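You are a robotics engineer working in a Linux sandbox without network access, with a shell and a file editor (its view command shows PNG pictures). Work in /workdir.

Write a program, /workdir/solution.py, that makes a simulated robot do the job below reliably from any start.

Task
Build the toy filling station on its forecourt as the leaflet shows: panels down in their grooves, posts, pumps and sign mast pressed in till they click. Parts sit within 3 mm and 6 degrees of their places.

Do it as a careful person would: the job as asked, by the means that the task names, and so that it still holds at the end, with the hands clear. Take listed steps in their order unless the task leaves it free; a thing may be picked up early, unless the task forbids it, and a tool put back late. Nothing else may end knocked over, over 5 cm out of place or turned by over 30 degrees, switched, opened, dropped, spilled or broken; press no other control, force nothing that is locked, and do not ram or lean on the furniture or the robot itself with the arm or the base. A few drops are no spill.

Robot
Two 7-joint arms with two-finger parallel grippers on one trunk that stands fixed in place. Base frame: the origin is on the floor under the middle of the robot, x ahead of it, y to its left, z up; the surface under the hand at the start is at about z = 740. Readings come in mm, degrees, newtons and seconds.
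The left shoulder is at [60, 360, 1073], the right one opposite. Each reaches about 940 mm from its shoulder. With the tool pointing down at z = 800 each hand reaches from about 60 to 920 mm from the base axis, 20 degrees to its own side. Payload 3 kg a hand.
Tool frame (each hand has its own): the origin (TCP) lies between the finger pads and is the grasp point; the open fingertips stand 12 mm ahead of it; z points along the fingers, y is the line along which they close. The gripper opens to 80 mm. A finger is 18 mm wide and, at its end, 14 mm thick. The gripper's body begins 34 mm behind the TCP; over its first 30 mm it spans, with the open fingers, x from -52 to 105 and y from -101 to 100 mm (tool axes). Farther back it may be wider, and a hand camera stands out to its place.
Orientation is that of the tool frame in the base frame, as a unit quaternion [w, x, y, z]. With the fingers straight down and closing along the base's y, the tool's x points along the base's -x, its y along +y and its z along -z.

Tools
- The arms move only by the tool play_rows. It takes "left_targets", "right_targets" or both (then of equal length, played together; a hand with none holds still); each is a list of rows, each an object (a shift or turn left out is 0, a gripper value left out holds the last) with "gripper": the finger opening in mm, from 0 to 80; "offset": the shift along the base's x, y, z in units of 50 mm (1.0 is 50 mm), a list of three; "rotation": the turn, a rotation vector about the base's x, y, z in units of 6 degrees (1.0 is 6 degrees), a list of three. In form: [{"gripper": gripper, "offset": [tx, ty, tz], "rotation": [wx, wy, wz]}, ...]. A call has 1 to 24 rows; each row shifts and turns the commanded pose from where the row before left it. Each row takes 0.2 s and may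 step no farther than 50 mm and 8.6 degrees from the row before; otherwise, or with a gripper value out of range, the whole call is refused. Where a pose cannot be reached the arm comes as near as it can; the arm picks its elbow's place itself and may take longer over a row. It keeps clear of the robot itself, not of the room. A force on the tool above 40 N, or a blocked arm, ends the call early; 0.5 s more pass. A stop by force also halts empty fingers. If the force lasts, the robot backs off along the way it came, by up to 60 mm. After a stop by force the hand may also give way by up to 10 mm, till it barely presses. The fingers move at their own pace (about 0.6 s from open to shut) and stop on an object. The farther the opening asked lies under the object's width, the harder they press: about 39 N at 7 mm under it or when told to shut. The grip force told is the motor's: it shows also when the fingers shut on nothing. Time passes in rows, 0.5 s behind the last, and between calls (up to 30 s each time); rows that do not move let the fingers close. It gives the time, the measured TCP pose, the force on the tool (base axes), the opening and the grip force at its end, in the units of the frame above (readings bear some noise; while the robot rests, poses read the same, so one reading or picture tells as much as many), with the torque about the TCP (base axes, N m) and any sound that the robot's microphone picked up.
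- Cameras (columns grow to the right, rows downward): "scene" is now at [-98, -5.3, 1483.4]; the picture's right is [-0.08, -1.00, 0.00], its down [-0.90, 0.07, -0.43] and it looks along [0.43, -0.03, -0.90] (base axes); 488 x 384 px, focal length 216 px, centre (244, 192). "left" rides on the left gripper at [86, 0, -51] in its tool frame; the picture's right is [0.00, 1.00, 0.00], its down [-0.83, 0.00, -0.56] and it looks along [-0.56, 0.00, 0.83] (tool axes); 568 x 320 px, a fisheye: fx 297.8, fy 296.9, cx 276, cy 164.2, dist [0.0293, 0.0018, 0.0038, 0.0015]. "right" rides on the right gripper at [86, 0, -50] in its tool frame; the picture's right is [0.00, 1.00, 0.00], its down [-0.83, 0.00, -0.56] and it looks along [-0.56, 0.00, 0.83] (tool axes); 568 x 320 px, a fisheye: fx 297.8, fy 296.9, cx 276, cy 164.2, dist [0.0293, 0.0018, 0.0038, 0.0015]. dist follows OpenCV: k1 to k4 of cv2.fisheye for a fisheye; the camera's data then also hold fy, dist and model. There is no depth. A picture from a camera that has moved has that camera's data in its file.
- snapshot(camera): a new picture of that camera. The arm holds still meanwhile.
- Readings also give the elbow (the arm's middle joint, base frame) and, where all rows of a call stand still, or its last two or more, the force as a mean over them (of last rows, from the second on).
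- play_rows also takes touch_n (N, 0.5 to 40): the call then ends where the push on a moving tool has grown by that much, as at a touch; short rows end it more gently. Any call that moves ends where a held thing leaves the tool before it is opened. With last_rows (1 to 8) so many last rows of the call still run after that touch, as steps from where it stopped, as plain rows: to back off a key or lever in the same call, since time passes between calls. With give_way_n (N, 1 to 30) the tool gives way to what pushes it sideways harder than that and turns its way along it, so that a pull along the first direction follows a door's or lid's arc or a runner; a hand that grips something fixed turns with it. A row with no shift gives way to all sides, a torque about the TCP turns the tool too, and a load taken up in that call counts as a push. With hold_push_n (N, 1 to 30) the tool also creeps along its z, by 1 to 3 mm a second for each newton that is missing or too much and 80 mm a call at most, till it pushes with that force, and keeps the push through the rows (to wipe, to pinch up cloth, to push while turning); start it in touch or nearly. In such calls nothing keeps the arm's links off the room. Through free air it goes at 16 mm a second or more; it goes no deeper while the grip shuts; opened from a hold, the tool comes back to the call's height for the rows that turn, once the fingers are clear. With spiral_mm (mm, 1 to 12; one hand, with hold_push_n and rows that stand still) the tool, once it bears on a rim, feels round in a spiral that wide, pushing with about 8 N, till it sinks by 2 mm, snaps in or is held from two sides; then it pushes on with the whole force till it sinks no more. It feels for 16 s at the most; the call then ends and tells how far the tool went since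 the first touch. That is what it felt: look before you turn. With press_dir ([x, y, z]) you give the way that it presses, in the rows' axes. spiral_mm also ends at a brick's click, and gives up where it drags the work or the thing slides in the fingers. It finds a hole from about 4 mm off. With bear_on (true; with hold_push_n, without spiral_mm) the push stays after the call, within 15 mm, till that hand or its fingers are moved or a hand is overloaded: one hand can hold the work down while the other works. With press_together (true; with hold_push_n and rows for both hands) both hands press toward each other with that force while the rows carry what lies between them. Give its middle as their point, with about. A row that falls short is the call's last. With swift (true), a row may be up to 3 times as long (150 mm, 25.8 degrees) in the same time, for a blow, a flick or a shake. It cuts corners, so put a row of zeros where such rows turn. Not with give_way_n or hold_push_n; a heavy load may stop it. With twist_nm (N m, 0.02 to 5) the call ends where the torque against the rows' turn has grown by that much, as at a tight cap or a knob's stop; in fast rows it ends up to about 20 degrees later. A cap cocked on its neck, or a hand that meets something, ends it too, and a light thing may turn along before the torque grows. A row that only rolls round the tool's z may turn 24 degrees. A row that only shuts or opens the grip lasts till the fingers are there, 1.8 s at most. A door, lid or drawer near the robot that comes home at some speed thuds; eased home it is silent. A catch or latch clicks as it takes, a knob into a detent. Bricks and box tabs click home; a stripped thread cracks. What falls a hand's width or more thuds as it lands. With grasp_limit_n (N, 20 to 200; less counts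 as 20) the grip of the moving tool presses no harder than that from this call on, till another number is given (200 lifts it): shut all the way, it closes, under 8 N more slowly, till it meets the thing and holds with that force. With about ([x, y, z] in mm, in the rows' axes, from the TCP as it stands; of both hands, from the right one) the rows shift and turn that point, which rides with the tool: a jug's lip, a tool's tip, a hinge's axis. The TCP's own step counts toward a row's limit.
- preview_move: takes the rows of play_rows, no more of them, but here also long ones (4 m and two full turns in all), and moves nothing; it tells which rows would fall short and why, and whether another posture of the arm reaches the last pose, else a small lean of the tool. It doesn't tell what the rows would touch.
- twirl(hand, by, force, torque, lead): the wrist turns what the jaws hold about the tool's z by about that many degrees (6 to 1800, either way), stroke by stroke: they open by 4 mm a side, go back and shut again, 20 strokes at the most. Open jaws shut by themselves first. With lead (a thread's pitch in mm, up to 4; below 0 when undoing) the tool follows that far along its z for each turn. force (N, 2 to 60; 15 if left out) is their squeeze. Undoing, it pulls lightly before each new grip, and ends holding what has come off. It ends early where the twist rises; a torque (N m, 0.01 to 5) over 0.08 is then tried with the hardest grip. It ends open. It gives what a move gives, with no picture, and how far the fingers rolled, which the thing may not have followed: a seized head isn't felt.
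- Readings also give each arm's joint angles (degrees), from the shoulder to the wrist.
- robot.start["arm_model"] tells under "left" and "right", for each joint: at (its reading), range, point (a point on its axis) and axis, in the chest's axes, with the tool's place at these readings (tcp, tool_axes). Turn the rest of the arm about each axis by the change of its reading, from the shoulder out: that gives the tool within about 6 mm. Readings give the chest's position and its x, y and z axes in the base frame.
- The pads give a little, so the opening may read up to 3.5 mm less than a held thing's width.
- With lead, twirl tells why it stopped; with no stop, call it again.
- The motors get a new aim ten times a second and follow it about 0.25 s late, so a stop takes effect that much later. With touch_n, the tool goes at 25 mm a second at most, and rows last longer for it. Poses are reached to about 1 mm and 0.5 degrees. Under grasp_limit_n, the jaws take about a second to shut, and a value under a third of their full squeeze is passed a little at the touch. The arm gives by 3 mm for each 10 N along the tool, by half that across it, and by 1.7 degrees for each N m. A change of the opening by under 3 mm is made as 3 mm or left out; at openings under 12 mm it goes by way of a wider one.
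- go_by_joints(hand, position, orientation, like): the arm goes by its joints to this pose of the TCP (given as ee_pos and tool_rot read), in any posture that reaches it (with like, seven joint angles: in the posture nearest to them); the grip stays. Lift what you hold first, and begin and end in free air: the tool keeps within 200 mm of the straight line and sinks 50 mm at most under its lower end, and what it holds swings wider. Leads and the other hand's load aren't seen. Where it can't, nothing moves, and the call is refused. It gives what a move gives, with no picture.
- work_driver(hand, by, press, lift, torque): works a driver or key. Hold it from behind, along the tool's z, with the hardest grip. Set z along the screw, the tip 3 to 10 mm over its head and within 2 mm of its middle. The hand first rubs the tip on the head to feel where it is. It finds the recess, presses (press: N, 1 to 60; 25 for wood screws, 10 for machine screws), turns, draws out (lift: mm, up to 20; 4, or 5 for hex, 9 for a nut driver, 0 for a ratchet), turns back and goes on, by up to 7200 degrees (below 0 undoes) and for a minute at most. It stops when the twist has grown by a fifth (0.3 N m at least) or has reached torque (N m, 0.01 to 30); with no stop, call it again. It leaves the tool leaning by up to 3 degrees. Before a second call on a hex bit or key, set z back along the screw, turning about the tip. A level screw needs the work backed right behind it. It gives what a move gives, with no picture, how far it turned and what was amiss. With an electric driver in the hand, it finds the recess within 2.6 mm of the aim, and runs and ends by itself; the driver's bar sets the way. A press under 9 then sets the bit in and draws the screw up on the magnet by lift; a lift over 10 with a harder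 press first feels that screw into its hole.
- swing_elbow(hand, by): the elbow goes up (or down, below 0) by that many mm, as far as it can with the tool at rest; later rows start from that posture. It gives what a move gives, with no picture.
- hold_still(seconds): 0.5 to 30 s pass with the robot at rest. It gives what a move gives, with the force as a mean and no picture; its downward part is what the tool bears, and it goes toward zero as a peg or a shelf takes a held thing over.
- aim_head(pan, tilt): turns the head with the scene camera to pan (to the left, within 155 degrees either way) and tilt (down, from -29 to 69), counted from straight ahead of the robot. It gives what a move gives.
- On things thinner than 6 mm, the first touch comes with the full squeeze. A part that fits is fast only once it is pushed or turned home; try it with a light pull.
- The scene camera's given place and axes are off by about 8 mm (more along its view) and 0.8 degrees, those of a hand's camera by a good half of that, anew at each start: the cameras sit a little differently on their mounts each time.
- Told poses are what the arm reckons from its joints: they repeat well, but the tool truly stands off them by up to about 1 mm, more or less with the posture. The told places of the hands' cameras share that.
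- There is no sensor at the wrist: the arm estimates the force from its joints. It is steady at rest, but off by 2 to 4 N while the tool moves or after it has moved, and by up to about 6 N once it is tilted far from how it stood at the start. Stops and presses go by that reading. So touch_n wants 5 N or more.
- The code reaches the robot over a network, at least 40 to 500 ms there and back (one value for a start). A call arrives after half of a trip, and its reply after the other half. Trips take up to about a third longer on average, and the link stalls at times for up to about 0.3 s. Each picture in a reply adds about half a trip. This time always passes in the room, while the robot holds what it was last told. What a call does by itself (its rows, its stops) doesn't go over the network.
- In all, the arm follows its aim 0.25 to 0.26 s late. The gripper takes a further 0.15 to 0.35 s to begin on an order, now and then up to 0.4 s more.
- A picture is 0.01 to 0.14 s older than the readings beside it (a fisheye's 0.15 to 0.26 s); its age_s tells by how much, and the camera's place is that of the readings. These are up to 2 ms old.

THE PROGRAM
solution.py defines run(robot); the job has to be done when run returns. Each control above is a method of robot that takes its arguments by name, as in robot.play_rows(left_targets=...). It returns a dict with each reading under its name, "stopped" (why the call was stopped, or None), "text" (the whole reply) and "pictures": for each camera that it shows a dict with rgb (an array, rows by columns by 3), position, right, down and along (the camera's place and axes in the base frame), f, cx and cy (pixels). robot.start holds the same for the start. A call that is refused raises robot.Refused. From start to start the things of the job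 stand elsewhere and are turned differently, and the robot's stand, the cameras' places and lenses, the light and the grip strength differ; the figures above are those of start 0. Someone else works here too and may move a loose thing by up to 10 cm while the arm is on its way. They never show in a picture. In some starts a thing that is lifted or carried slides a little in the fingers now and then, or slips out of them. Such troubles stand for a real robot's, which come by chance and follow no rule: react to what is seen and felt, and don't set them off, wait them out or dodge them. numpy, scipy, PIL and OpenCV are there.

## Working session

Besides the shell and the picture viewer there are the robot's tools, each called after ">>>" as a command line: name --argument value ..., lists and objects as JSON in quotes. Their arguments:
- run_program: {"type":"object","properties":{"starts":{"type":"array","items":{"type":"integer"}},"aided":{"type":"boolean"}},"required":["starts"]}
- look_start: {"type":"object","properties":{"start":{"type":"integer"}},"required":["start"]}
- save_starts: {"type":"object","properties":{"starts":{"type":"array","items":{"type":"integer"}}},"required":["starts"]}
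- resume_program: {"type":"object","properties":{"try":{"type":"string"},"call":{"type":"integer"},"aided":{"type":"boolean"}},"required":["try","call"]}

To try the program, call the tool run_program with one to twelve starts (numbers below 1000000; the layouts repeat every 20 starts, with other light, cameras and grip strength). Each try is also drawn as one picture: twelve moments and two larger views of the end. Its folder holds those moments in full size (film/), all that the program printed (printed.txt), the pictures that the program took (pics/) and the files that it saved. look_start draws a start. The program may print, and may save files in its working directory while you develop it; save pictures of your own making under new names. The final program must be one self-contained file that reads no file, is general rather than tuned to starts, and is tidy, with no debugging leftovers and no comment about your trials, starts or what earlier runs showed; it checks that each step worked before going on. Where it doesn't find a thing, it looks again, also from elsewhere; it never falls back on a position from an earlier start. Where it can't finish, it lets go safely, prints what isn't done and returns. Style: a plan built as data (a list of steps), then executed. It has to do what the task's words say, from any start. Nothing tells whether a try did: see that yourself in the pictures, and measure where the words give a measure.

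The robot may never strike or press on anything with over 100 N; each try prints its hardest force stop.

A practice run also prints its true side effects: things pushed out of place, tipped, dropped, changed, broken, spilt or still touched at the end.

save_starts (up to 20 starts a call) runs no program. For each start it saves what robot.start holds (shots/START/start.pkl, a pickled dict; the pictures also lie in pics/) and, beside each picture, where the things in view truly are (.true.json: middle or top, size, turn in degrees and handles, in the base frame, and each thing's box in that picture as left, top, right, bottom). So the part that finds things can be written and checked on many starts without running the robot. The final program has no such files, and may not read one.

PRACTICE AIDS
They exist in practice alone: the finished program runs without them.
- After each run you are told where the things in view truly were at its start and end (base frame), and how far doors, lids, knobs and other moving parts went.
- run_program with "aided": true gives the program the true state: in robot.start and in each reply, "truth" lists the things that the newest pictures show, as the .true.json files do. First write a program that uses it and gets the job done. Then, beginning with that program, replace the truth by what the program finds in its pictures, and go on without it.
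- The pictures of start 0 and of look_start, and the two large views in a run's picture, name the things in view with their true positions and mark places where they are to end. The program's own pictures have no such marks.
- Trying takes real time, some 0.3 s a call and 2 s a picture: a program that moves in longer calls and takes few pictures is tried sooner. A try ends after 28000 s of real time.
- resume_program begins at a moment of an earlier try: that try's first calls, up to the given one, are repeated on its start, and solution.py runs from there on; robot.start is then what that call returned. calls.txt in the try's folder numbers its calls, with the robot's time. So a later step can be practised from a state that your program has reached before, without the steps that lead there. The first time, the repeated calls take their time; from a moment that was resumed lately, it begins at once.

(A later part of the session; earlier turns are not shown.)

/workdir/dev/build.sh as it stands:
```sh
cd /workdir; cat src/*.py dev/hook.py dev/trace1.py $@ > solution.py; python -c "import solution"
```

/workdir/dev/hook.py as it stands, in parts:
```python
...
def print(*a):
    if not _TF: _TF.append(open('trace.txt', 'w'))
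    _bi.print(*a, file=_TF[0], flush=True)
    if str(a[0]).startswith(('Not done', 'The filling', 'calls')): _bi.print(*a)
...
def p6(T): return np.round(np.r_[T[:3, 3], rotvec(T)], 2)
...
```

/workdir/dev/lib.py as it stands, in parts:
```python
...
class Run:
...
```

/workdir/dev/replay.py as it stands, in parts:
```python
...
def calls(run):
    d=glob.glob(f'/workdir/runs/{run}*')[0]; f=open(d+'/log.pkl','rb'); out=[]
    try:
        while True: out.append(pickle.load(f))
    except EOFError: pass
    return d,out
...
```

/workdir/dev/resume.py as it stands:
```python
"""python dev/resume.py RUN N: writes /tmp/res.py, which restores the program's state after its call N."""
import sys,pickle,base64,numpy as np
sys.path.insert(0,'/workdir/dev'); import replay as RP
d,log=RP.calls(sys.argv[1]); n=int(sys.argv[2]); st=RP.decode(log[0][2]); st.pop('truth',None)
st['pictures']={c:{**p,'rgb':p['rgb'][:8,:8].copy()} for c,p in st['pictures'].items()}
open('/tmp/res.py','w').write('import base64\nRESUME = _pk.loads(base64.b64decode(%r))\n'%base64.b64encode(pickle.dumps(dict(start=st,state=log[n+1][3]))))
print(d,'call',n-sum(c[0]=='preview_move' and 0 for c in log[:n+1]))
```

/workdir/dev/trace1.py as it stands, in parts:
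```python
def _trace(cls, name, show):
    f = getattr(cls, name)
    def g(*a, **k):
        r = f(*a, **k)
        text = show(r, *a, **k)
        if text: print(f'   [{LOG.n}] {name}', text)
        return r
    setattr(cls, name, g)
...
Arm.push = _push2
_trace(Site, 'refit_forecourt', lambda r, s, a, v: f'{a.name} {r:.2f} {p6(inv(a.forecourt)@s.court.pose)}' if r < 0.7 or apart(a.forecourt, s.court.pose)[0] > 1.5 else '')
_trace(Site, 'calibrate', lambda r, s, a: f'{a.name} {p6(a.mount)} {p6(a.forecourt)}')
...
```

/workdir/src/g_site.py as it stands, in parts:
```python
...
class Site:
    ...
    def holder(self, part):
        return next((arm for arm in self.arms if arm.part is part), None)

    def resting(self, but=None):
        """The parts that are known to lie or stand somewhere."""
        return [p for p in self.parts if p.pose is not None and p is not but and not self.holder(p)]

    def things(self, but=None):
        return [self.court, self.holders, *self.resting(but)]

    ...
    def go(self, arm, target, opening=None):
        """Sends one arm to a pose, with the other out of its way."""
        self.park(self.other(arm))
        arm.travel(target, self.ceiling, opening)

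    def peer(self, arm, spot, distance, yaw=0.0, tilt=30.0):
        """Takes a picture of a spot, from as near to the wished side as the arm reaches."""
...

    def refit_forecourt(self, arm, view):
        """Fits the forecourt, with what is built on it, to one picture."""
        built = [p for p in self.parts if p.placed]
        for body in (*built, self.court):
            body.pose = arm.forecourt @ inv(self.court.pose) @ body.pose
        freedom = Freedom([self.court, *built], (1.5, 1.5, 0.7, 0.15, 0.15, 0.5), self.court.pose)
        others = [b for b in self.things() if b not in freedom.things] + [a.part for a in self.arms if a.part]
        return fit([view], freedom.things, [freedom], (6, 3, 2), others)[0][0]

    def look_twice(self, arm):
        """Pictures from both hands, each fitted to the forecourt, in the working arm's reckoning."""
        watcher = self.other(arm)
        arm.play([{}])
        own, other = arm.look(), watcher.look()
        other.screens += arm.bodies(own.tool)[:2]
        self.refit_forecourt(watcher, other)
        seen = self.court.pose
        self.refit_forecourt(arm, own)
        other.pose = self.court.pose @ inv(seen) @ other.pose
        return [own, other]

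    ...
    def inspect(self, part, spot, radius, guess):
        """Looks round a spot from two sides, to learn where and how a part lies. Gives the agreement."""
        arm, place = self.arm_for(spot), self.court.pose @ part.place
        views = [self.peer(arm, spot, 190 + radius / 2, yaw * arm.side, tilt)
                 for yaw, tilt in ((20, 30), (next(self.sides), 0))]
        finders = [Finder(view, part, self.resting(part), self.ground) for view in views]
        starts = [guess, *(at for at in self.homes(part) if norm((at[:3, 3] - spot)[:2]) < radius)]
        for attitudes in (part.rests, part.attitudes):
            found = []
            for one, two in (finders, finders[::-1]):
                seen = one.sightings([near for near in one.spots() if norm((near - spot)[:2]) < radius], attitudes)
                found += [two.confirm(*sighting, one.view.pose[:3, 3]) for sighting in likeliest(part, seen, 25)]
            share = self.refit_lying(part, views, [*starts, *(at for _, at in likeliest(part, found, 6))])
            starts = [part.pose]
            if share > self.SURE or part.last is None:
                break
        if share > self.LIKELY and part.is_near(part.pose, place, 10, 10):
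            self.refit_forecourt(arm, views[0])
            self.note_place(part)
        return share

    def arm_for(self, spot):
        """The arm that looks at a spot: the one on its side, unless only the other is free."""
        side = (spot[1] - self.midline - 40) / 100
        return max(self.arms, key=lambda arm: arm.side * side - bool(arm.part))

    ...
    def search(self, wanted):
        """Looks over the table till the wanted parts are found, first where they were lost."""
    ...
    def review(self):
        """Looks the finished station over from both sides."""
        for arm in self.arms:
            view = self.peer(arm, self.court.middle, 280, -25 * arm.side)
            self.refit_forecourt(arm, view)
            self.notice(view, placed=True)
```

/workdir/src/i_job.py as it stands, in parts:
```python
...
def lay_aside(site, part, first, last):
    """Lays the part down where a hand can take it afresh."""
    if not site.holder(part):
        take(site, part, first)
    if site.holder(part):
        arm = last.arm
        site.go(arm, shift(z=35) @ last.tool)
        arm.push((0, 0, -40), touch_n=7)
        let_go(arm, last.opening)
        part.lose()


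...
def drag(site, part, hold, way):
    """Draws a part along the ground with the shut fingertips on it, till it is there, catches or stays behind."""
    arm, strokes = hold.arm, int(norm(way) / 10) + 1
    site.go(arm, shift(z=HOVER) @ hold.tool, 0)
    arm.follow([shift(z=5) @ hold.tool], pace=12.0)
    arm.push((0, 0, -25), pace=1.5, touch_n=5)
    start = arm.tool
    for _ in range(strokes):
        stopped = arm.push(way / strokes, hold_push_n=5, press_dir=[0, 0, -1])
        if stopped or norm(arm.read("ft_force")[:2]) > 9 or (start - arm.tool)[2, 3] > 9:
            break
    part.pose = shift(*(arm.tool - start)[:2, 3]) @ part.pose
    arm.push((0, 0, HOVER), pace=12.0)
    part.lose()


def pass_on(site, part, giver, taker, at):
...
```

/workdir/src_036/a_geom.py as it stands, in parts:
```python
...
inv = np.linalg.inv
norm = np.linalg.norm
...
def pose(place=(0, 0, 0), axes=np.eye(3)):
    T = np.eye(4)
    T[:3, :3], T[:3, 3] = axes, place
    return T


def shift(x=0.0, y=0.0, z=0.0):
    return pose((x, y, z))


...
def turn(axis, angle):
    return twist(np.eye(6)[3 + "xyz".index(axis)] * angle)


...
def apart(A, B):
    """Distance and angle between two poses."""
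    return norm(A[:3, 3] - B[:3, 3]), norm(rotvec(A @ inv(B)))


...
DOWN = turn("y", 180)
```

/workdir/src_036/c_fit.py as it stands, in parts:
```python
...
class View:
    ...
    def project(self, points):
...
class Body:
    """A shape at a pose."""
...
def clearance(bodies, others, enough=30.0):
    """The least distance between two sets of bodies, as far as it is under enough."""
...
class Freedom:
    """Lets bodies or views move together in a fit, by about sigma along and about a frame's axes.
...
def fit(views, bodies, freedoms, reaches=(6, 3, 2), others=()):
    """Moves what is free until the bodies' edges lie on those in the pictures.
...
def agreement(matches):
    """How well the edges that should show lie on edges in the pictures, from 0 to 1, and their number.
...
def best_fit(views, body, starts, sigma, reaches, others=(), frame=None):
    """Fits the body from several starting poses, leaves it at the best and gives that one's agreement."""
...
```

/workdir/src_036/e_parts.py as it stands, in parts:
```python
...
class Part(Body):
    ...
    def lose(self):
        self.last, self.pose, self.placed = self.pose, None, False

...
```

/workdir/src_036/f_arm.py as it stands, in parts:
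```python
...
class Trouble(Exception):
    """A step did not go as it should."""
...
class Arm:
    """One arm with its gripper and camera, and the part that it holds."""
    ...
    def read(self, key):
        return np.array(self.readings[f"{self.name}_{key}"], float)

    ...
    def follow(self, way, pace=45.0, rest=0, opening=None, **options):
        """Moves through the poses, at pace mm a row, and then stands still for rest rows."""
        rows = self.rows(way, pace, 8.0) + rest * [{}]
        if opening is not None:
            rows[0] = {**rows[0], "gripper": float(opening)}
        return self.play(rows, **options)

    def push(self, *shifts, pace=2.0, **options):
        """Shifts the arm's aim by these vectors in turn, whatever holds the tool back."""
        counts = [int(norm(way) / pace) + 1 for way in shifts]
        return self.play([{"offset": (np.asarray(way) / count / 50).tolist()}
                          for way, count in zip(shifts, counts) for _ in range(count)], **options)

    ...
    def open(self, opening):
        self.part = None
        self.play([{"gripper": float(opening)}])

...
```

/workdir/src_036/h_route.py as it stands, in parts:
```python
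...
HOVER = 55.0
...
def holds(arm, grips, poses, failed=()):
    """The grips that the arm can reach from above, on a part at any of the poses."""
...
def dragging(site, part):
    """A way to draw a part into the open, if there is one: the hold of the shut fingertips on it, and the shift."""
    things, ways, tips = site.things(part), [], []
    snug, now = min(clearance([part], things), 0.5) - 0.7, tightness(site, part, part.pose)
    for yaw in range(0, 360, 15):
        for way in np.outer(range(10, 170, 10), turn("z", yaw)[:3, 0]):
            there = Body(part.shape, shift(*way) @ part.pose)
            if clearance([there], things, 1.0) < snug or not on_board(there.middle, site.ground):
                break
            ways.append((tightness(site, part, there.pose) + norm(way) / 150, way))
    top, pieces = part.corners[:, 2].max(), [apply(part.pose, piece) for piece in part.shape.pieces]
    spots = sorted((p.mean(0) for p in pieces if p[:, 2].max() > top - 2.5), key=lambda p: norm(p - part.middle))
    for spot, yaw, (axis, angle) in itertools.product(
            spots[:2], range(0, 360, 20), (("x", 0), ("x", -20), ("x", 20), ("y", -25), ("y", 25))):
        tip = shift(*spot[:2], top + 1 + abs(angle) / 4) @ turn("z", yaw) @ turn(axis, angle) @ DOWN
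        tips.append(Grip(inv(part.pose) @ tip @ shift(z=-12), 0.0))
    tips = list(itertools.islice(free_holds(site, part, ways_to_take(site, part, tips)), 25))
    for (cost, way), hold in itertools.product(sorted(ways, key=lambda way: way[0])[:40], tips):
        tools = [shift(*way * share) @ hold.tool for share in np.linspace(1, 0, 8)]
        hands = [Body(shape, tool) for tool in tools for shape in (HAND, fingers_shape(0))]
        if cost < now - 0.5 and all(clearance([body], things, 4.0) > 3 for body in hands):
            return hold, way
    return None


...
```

```bash
cd /workdir && python - <<'E'
p='src/h_route.py'; s=open(p).read()
s=s.replace('''        if cost < now - 0.5 and all(clearance([body], things, 4.0) > 3 for body in hands):
            return hold, way
''','''        if cost < now - 0.5 and all(clearance([body], things, 4.0) > 3 for body in hands) \\
                and holds(hold.arm, [hold.grip], [shift(*way) @ part.pose]):
            return hold, way
''')
open(p,'w').write(s)
p='src/g_site.py'; s=open(p).read()
s=s.replace('''    def refit_forecourt(self, arm, view):
''','''    def follow_board(self):
        """Looks whether the board has been shifted. If so, all that lies on it has gone along."""
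        arm, slab = self.arm_for(self.court.middle), Body(self.court.shape, None)
        view = self.peer(arm, self.court.middle, 280, 20 * arm.side, 15)
        around = itertools.product(range(-48, 49, 12), range(-48, 49, 12), (-4, 0, 4))
        for ways in ([(0, 0, 0)], around):
            starts = [arm.forecourt @ shift(x, y) @ turn("z", yaw) for x, y, yaw in ways]
            share = best_fit([view], slab, starts, (10, 10, 0.3, 0.1, 0.1, 3), (9, 5, 3, 2))
            if share > self.SURE:
                break
        if share > self.LIKELY and any(np.greater(apart(slab.pose, arm.forecourt), (2.5, 0.8))):
            motion = slab.pose @ inv(arm.forecourt)
            for body in (*self.things(), self.ground):
                body.pose = motion @ body.pose
            for each in self.arms:
                each.forecourt = motion @ each.forecourt

    def refit_forecourt(self, arm, view):
''')
s=s.replace('''        self.refit_forecourt(watcher, other)
        seen = self.court.pose
        self.refit_forecourt(arm, own)
''','''        share, seen = self.refit_forecourt(watcher, other), self.court.pose
        if max(self.refit_forecourt(arm, own), share) < self.LIKELY:
            raise Trouble("the forecourt is not where it was")
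''')
open(p,'w').write(s)
E
cat > /tmp/fb.py <<'E'
exec(open('/workdir/dev/lib.py').read())
import time
for run in sys.argv[1:]:
    R=Run(run); out=[]
    for n in R.snaps[13:]:
        site,arm,view=R.site(n)
        if arm.part or arm.forecourt is None: continue
        c=view.project(site.court.middle)
        if norm(c-view.centre)>70 or norm(site.court.middle-view.pose[:3,3])>340: continue
        slab=Body(site.court.shape,None)
        s=best_fit([view],slab,[arm.forecourt],(10,10,.3,.1,.1,3),(9,5,3,2)); d=apart(slab.pose,arm.forecourt)
        w=best_fit([view],slab,[arm.forecourt@shift(x,y) for x,y in ((20,0),(0,20),(37,0),(-37,0),(0,-20))],(10,10,.3,.1,.1,3),(9,5,3,2)); e=apart(slab.pose,arm.forecourt)
        out.append(f'{sum(p.placed for p in site.parts)}:{s:.2f}/{d[0]:.1f}/{d[1]:.1f}'+(f'({w:.2f})' if e[0]>3 else ''))
    print(run,' '.join(out))
E
python /tmp/fb.py 031_start317 031_start312 035_start342; ls runs | grep -E "^03[0-5]" | tr '\n' ' '
```

```text
031_start317 3:0.72/0.8/0.1(0.35) 4:0.69/1.2/0.1(0.37) 4:0.71/0.9/0.1(0.36) 7:0.60/0.5/0.1(0.40) 9:0.20/1.2/0.1(0.13) 10:0.50/0.1/0.1(0.46) 10:0.23/1.1/0.1(0.11) 12:0.53/0.6/0.1(0.38) 12:0.21/0.7/0.0(0.15)
031_start312 3:0.80/1.0/0.1(0.37) 4:0.66/1.2/0.1(0.48) 4:0.73/1.0/0.1(0.37) 7:0.63/0.6/0.1(0.42) 10:0.55/0.9/0.1(0.50) 12:0.54/0.5/0.0(0.41) 12:0.55/0.7/0.0(0.41)
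035_start342 2:0.84/1.0/0.2(0.39) 2:0.80/0.8/0.2(0.38) 3:0.70/1.2/0.1(0.49) 3:0.75/1.2/0.1(0.39) 3:0.78/1.2/0.1(0.40) 4:0.76/1.2/0.0(0.39) 4:0.76/1.4/0.1(0.39) 4:0.77/1.1/0.0(0.39) 4:0.76/1.3/0.0(0.39) 4:0.77/1.5/0.1(0.39) 4:0.76/1.3/0.0(0.39) 4:0.77/1.0/0.0(0.39) 4:0.76/1.0/0.0(0.39) 4:0.78/1.4/0.1(0.40) 4:0.77/1.3/0.0(0.39) 4:0.77/1.0/0.0(0.39) 4:0.76/1.2/0.0(0.39) 4:0.77/1.2/0.1(0.39) 4:0.77/1.2/0.0(0.39) 4:0.77/1.3/0.0(0.39) 4:0.76/1.3/0.0(0.40) 4:0.77/1.2/0.0(0.39) 4:0.77/1.4/0.0(0.40) 5:0.71/1.0/0.0(0.38) 7:0.66/0.6/0.1(0.40) 7:0.68/0.6/0.1(0.41) 8:0.55/0.7/0.1(0.50) 8:0.61/0.5/0.1(0.40) 10:0.58/0.8/0.1(0.38) 10:0.57/0.8/0.1(0.40)
030_start204 031_start312 031_start313 031_start314 031_start315 031_start316 031_start317 031_start318 031_start319 031_start321 031_start323 031_start324 031_start325 032_start321 033_start321 034_start321 035_start341 035_start342 035_start348 035_start350 035_start351 035_start355 035_start358 035_start361 
```

```bash
cd /workdir && python - <<'E'
p='src/g_site.py'; s=open(p).read()
old=s[s.index('    def follow_board'):s.index('    def look_twice')]
new='''    def refit_forecourt(self, view, start, slack=1.5, reaches=(6, 3, 2)):
        """Fits the forecourt, with what is built on it, to one picture. Gives the agreement."""
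        built = [p for p in self.parts if p.placed]
        for body in (*built, self.court):
            body.pose = start @ inv(self.court.pose) @ body.pose
        freedom = Freedom([self.court, *built], (slack, slack, 0.7, 0.15, 0.15, slack / 3), self.court.pose)
        others = [b for b in self.things() if b not in freedom.things] + [a.part for a in self.arms if a.part]
        return fit([view], freedom.things, [freedom], reaches, others)[0][0]

    def follow_board(self):
        """Looks whether the board has been shifted. If so, all that lies on it has gone along."""
        arm = self.arm_for(self.court.middle)
        view, tries = self.peer(arm, self.court.middle, 280, 20 * arm.side, 15), []
        for x, y, yaw in sorted(itertools.product(range(-60, 61, 12), range(-60, 61, 12), (-4, 0, 4)), key=norm):
            share = self.refit_forecourt(view, arm.forecourt @ shift(x, y) @ turn("z", yaw), 9, (9, 5, 3, 2))
            tries.append((share, self.court.pose))
            if share > 0.75:
                break
        share, found = max(tries, key=lambda t: t[0])
        if share > self.SURE and any(np.greater(apart(found, arm.forecourt), (3.0, 0.8))):
            motion = found @ inv(arm.forecourt)
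            for body in (self.holders, self.ground, *(part for part in self.resting() if not part.placed)):
                body.pose = motion @ body.pose
            for each in self.arms:
                each.forecourt = motion @ each.forecourt
        self.refit_forecourt(view, arm.forecourt)

'''
s=s.replace(old,new)
s=s.replace('''        share, seen = self.refit_forecourt(watcher, other), self.court.pose
        if max(self.refit_forecourt(arm, own), share) < self.LIKELY:
''','''        share, seen = self.refit_forecourt(other, watcher.forecourt), self.court.pose
        if max(self.refit_forecourt(own, arm.forecourt), share) < 0.4:
''')
s=s.replace('self.refit_forecourt(arm, views[0])','self.refit_forecourt(views[0], arm.forecourt)').replace('self.refit_forecourt(arm, view)','self.refit_forecourt(view, arm.forecourt)')
open(p,'w').write(s)
p='src/i_job.py'; s=open(p).read()
s=s.replace('''    arm.push((0, 0, HOVER), pace=12.0)
    part.lose()
''','''    arm.push((0, 0, HOVER), pace=12.0)
    part.lose()
    site.follow_board()
''')
open(p,'w').write(s)
p='dev/trace1.py'; s=open(p).read()
s=s.replace("""lambda r, s, a, v: f'{a.name} {r:.2f} {p6(inv(a.forecourt)@s.court.pose)}' if r < 0.7 or apart(a.forecourt, s.court.pose)[0] > 1.5 else '')""","""lambda r, s, v, st, *a: f'{r:.2f} {p6(inv(st)@s.court.pose)}' if not a and (r < 0.6 or apart(st, s.court.pose)[0] > 2) else '')
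_trace(Site, 'follow_board', lambda r, s: f'{p6(s.left.forecourt)}')""")
open(p,'w').write(s)
E
grep -n "refit_forecourt" src/*.py; grep -n snapshot runs/036_start406/calls.txt | sed -n 14,70p | awk '{printf "%s ",$1}'; echo; cat runs/036_start406/printed.txt | head -30; ls runs/036_start406/pics | tr '\n' ' ' | cut -c1-1500
```

```text
src/g_site.py:103:    def refit_forecourt(self, view, start, slack=1.5, reaches=(6, 3, 2)):
src/g_site.py:117:            share = self.refit_forecourt(view, arm.forecourt @ shift(x, y) @ turn("z", yaw), 9, (9, 5, 3, 2))
src/g_site.py:128:        self.refit_forecourt(view, arm.forecourt)
src/g_site.py:136:        share, seen = self.refit_forecourt(other, watcher.forecourt), self.court.pose
src/g_site.py:137:        if max(self.refit_forecourt(own, arm.forecourt), share) < 0.4:
src/g_site.py:246:            self.refit_forecourt(views[0], arm.forecourt)
src/g_site.py:306:            self.refit_forecourt(view, arm.forecourt)
49:49 52:52 55:55 58:58 61:61 64:64 66:66 71:71 85:85 86:86 94:94 95:95 107:107 108:108 113:113 116:116 119:119 130:130 133:133 136:136 139:139 142:142 145:145 148:148 151:151 154:154 157:157 160:160 163:163 166:166 171:171 174:174 177:177 182:182 185:185 190:190 193:193 196:196 199:199 202:202 205:205 208:208 211:211 214:214 217:217 232:232 235:235 238:238 241:241 244:244 247:247 264:264 267:267 270:270 274:274 284:284 287:287 
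post 2: it slipped out of the fingers
post 2: the fingers did not get hold of it
post 2: it would not go into its place
post 2: it would not go into its place
post 2: it would not go into its place
post 2: it would not go into its place
post 2: it would not go into its place
post 2: it would not go into its place
post 2: it would not go into its place
Not done: post 2, post 3, post 4, yellow wall, blue window, red door, roof, sign mast, red pump, green pump, ramp
000_left.json 000_left.png 000_right.json 000_right.png 000_scene.json 000_scene.png 007_scene.json 007_scene.png 011_left.json 011_left.png 017_left.json 017_left.png 021_left.json 021_left.png 025_left.json 025_left.png 029_left.json 029_left.png 033_left.json 033_left.png 040_right.json 040_right.png 043_right.json 043_right.png 047_right.json 047_right.png 051_right.json 051_right.png 055_right.json 055_right.png 059_right.json 059_right.png 063_right.json 063_right.png 067_right.json 067_right.png 071_right.json 071_right.png 075_right.json 075_right.png 079_right.json 079_right.png 083_right.json 083_right.png 085_right.json 085_right.png 091_left.json 091_left.png 1000_left.json 1000_left.png 1016_right.json 1016_right.png 1017_left.json 1017_left.png 1028_right.json 1028_right.png 1029_left.json 1029_left.png 1037_right.json 1037_right.png 1038_left.json 1038_left.png 1046_right.json 1046_right.png 1047_left.json 1047_left.png 1054_right.json 1054_right.png 1055_left.json 1055_left.png 1064_right.json 1064_right.png 1065_left.json 1065_left.png 1077_right.json 1077_right.png 1078_left.json 1078_left.png 108_left.json 108_left.png 1094_right.json 1094_right.png 1095_left.json 1095_left.png 109_right.json 109_right.png 1105_right.json 1105_right.png 1106_left.json 1106_left.png 1113_right.json 1113_right.png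 1114_left.json 1114_left.png 1123_right.json 1123_right.png 1124_left.json 1124_left.png 1132_right.json 1132_right.png 1133_left.json 1133_left.png 1138_right.json
```

```bash
cd /workdir && python - <<'E'
p='src/i_job.py'; s=open(p).read()
s=s.replace('''        try:
            if not site.holder(part):
                site.search(''','''        try:
            if setbacks:
                site.follow_board()
            if not site.holder(part):
                site.search(''')
open(p,'w').write(s)
E
cat > dev/shove.py <<'E'

_ds8 = do_step
SHOVE = {'yellow wall': ((80, -108), (0, 1)), 'green pump': ((135, 50), (-1, 0))}
def do_step(site, part):
    if part.name in SHOVE and not part.placed:
        (x, y), d = SHOVE.pop(part.name); arm = site.right
        tool = site.court.pose @ shift(x, y, 2) @ turn('z', 90) @ DOWN
        site.go(arm, shift(z=50) @ tool, 0); arm.follow([tool], pace=8.0)
        arm.push(site.court.pose[:3, :3] @ [*d, 0] * 38, pace=3.0); print('SHOVED', arm.read('ft_force'))
        arm.push(site.court.pose[:3, :3] @ [*d, 0] * -5, (0, 0, 60), pace=10.0)
    return _ds8(site, part)
E
grep -A1 "^== " runs/031_start312/trace.txt | grep -v "^--" | cut -c1-60 | paste - - | head -13; awk '{print $1}' runs/031_start312/calls.txt | tail -1; python - <<'E'
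import sys; sys.path.insert(0,'/workdir/dev'); import replay as RP
d,log=RP.calls('031_start312'); print(len(log))
E
```

```text
== post 1 82.0	   [49] route 0.9s l w16.0 at[ 0.  0. 59.] lean0 yaw-90 c0.1
== post 2 130.0	   [84] route 0.8s l w16.0 at[ 0.  0. 59.] lean0 yaw-91 c0.1
== post 3 172.8	   [117] route 0.9s l w16.0 at[ 0.  0. 59.] lean0 yaw-91 c0.
== post 4 226.9	   [163] route 0.9s l w16.0 at[ 0.  0. 59.] lean3 yaw-91 c0.
== yellow wall 274.5	   [196] route 0.4s l w4.0 at[ 0.  0. 60.] lean1 yaw-90 c0.1
== blue window 317.5	   [231] route 0.4s l w4.0 at[ 0.  0. 60.] lean10 yaw-90 c0.
== red door 370.4	   [272] route 0.4s l w4.0 at[ 0.  0. 60.] lean0 yaw-91 c0.1
== roof 414.5	   [306] route 0.4s r w15.9 at[-0.  0. 22.] lean0 yaw91 c0.1
== sign mast 465.6	   [347] route 9.9s r w39.8 at[  0. -10.  70.] lean10 yaw-24
== red pump 557.3	   [397] route 4.5s r w27.9 at[ 0.  8. 41.] lean20 yaw-124 c
== green pump 647.9	   [450] route 6.3s r w27.9 at[ 0. -4. 10.] lean1 yaw20 c0.6
== ramp 743.2	   [509] route 0.9s r w63.6 at[27.  0. 17.] lean0 yaw60 c0.5
553
554
```

```bash
cd /workdir && python dev/resume.py 031_start312 196 && sh dev/build.sh /tmp/res.py dev/shove.py
```

```text
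/workdir/runs/031_start312 call 196
```

>>> resume_program --try "031_start312" --call 196 --aided true

```text
start 312: the program ran to its end; ended at 830 s after 321 calls; force stops 0; side effects: none; picture: runs/040_start312/film.png
truly, at the start (base frame, mm): red door panel middle [600.0, 250.0, 782.0], turned -90.0 degrees; blue window panel middle [600.0, 350.0, 782.0], turned -90.0 degrees; yellow wall panel middle [685.0, 250.0, 782.0], turned -90.0 degrees; red shop roof middle [585.0, -355.0, 762.0], turned 91.0 degrees; black toy ramp middle [438.0, 0.0, 758.0], turned -120.0 degrees; grooved post middle [510.0, 225.0, 792.0], turned -90.0 degrees; grooved post middle [510.0, 280.0, 792.0], turned -90.0 degrees; grooved post middle [510.0, 335.0, 792.0], turned -90.0 degrees; grooved post middle [510.0, 390.0, 792.0], turned -90.0 degrees; red toy fuel pump middle [458.0, -192.0, 758.0], turned -34.0 degrees; green toy fuel pump middle [436.0, -130.0, 758.0], turned 110.0 degrees; yellow sign mast middle [517.0, -175.0, 755.0], turned 66.0 degrees; toy forecourt middle [605.0, 34.0, 755.0], turned -90.0 degrees; filling station kit board middle [590.0, 20.0, 752.0], turned -90.0 degrees
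truly, at the end (base frame, mm): red door panel middle [630.0, 109.0, 796.0], turned -89.0 degrees; blue window panel middle [665.0, 146.0, 796.0], turned -179.0 degrees; yellow wall panel middle [702.0, 111.0, 797.0], turned 91.0 degrees; red shop roof middle [666.0, 109.0, 846.0], turned 91.0 degrees; black toy ramp middle [460.0, -1.0, 758.0], turned -119.0 degrees; grooved post middle [701.0, 146.0, 796.0], turned -89.0 degrees; grooved post middle [702.0, 74.0, 795.0], turned -89.0 degrees; grooved post middle [629.0, 145.0, 796.0], turned -89.0 degrees; grooved post middle [630.0, 73.0, 796.0], turned -90.0 degrees; red toy fuel pump middle [650.0, 13.0, 784.0], turned -89.0 degrees; green toy fuel pump middle [460.0, -130.0, 758.0], turned 111.0 degrees; yellow sign mast middle [700.0, -42.0, 805.0], turned 91.0 degrees; blue lead middle [520.0, 735.0, 742.0]
Not done: green pump, ramp
calls 321 cpu 77 wall 491
```

```bash
cd /workdir && cut -c1-150 runs/040_start312/trace.txt | grep -v "push h\|vantage\|heard=snap" | head -120
```

```text
SHOVED [-13.    0.9  -0.5]
== yellow wall 292.4
   [7] route 0.5s l w4.0 at[ 0.  0. 60.] lean1 yaw-90 c0.1+0.0 -> l w4.0 at[ 0.  0. 60.] lean0 yaw-91 c0.1+0.6 
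   [12] refit_lying yellow wall 0.00 v=1 n=1 [685. 248. 783.] err 18 tilt 1/0 d=157
   [12] refit_lying yellow wall 0.00 v=1 n=5 [685. 248. 783.] err 18 tilt 1/0 d=157
   [12] LOST yellow wall placed=False
   [12] refit_lying red door 0.00 v=1 n=1 [600. 249. 783.] err 18 tilt 1/0 d=177
   [12] refit_lying red door 0.05 v=1 n=5 [592. 249. 783.] err 25 tilt 1/0 d=181
   [12] LOST red door placed=False
   [18] refit_lying yellow wall 0.21 v=2 n=8 [750. 226. 750.] err 64 tilt 90/0 d=289
   [18] refit_lying yellow wall 0.84 v=2 n=7 [702. 253. 783.] err 1 tilt 179/0 d=246
   [24] refit_lying red door 0.09 v=2 n=8 [657. 188. 750.] err 82 tilt 90/0 d=291
   [24] refit_lying red door 0.77 v=2 n=7 [617. 251. 783.] err 1 tilt 1/0 d=246
   [24] route 3.4s l w62.8 at[0. 4. 8.] lean20 yaw0 c2.3+0.0 -> r w4.0 at[ 0.  0. 60.] lean20 yaw-91 c3.2+0.7 meet [ 584. -130.  954.]
   [34] route 0.5s  -> r w4.0 at[ 0.  0. 60.] lean20 yaw-91 c3.2+0.7 meet [ 584. -130.  954.]
   [42] held 0.91/85 moved [-0.07  0.15 -0.54  0.17 -0.13 -0.45] gap 62.1
   [49] route 0.5s  -> r w4.0 at[-1.  0. 59.] lean20 yaw-91 c3.2+0.7 
   [61] refit_forecourt 0.06 [-2.09  1.53  0.07 -0.01  0.04  0.25]
   [61] refit_forecourt 0.01 [ 1.94 -2.45 -0.11 -0.03 -0.   -1.02]
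yellow wall: the forecourt is not where it was
   [63] go_by_joints right True [ 430. -360. 1037.] elbow [ -23.  -338.  1388.1]
   [67] follow_board [626.72  41.74 761.23   0.07  -0.01 -89.61]
   [67] route 0.3s  -> r w4.0 at[-1.  0. 59.] lean20 yaw-90 c3.4+0.7 
   [71] go_by_joints right True [702. 109. 987.] elbow [ 275.  -167.  1225.9]
   [78] held 0.96/51 0.74/110 moved [-0.61  0.26 -0.42 -0.13  0.52  0.25] gap 3.4
   [91] sits [-0.33  0.12 -0.74 -0.16  0.27  0.57]
== blue window 472.2
   [91] route 0.3s l w4.0 at[ 0.  0. 60.] lean10 yaw-90 c0.3+0.0 -> l w4.0 at[ 0.  0. 60.] lean10 yaw-179 c0.4+0.0 
   [111] held 0.86/94 0.85/164 moved [ 0.33  0.06  0.31 -0.04  0.03  0.22] gap 3.4
   [125] sits [-0.13  0.72  0.06  0.66 -0.11 -0.15]
== red door 521.6
   [125] route 0.3s l w4.0 at[ 0.  0. 60.] lean1 yaw-89 c0.1+0.0 -> l w4.0 at[ 0.  0. 60.] lean0 yaw-90 c0.1+0.5 
   [130] refit_lying red door 0.00 v=1 n=1 [636. 253. 783.] err 19 tilt 1/0 d=157
   [130] refit_lying red door 0.00 v=1 n=5 [636. 253. 783.] err 19 tilt 1/0 d=157
   [130] LOST red door placed=False
   [136] refit_lying red door 0.73 v=2 n=8 [617. 252. 783.] err 1 tilt 0/0 d=244
   [136] route 0.3s l w4.0 at[ 0.  0. 60.] lean0 yaw-90 c0.1+0.0 -> l w4.0 at[ 0.  0. 60.] lean0 yaw-90 c0.1+0.5 
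   [156] held 0.96/90 0.88/145 moved [-0.76  0.07 -0.27  0.    0.71  0.2 ] gap 3.4
   [173] sits [ 0.18 -0.29  1.07 -0.54  0.48 -0.23]
== roof 588.7
   [173] route 0.3s r w15.9 at[-0.  0. 22.] lean0 yaw92 c0.1+0.2 -> r w15.9 at[-0.  0. 22.] lean0 yaw90 c1.2+0.2 
   [193] held 0.89/154 0.83/154 moved [ 0.04  0.57  1.07  0.07 -0.11  0.32] gap 15.4
   [207] sits [ 0.49  0.39  0.67 -0.17 -0.01  0.06]
== sign mast 634.7
   [207] route 7.7s r w39.8 at[  0. -10.  70.] lean10 yaw-23 c0.8+0.5 -> l w14.2 at[ 0.  0. 85.] lean0 yaw-89 c0.6+0.0 meet [ 609. -129.  934.]
   [219] route 1.6s  -> l w14.2 at[ 0.  0. 85.] lean0 yaw-89 c0.6+0.0 meet [ 609. -129.  934.]
   [226] held 0.74/100 moved [ 1.9  -0.36  1.64  0.36 -0.76 -0.15] gap 39.0
   [243] held 0.68/105 0.66/166 moved [ 1.82  0.07 -0.38  0.04 -0.37  0.15] gap 13.5
   [261] sits [ 0.33 -0.08  0.01 -0.08 -0.13 -0.34]
== red pump 725.9
   [261] route 4.5s r w27.9 at[ 0.  8. 41.] lean20 yaw-123 c2.6+0.0 -> l w19.8 at[ 0.  0. 48.] lean0 yaw90 c2.6+0.7 meet [ 609. -129.  923.]
   [265] go_by_joints right True [ 484. -193.  942.] elbow [ 168.  -340.1 1380. ]
   [274] route 1.0s  -> l w19.8 at[ 0.  0. 48.] lean0 yaw90 c2.6+0.7 meet [ 609. -129.  923.]
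   [282] held 0.88/67 moved [ 1.26  0.68  1.2   0.14 -0.33  0.  ] gap 27.2
   [289] route 0.4s  -> l w19.8 at[-0.  0. 48.] lean0 yaw90 c2.2+0.7 
   [302] held 0.78/69 0.74/109 moved [ 1.44  0.52 -0.24 -0.22 -1.85  0.01] gap 19.6
   [315] sits [-0.08  0.    0.35 -0.25 -0.1  -0.42]
the right arm did not get there
Not done: green pump, ramp
calls 321 cpu 77 wall 491
```

```bash
cd /workdir && python - <<'E'
p='src/i_job.py'; s=open(p).read()
s=s.replace('''    part.lose()
    site.follow_board()
''','''    part.lose()
''')
s=s.replace('''            if setbacks:
                site.follow_board()''','''            if setbacks or part.last is not None:
                site.follow_board()''')
open(p,'w').write(s)
E
cat > dev/cap.py <<'E'

_adv7 = advance
class _Cap(Exception): pass
_cnt = {}
def advance(site, part, afresh):
    _cnt[part.name] = _cnt.get(part.name, 0) + 1
    if LOG.n > 1400 or _cnt[part.name] > 22: raise Trouble('CAP')
    return _adv7(site, part, afresh)
_p9 = Arm.push
def _push9(arm, *a, **k):
    r = _p9(arm, *a, **k)
    if 'hold_push_n' in k: print(f'   [{LOG.n}] stroke', arm.read('ee_pos'), arm.read('ft_force'), r or '')
    return r
Arm.push = _push9
E
sh dev/build.sh dev/drop.py dev/cap.py
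```

```text
(no output)
```

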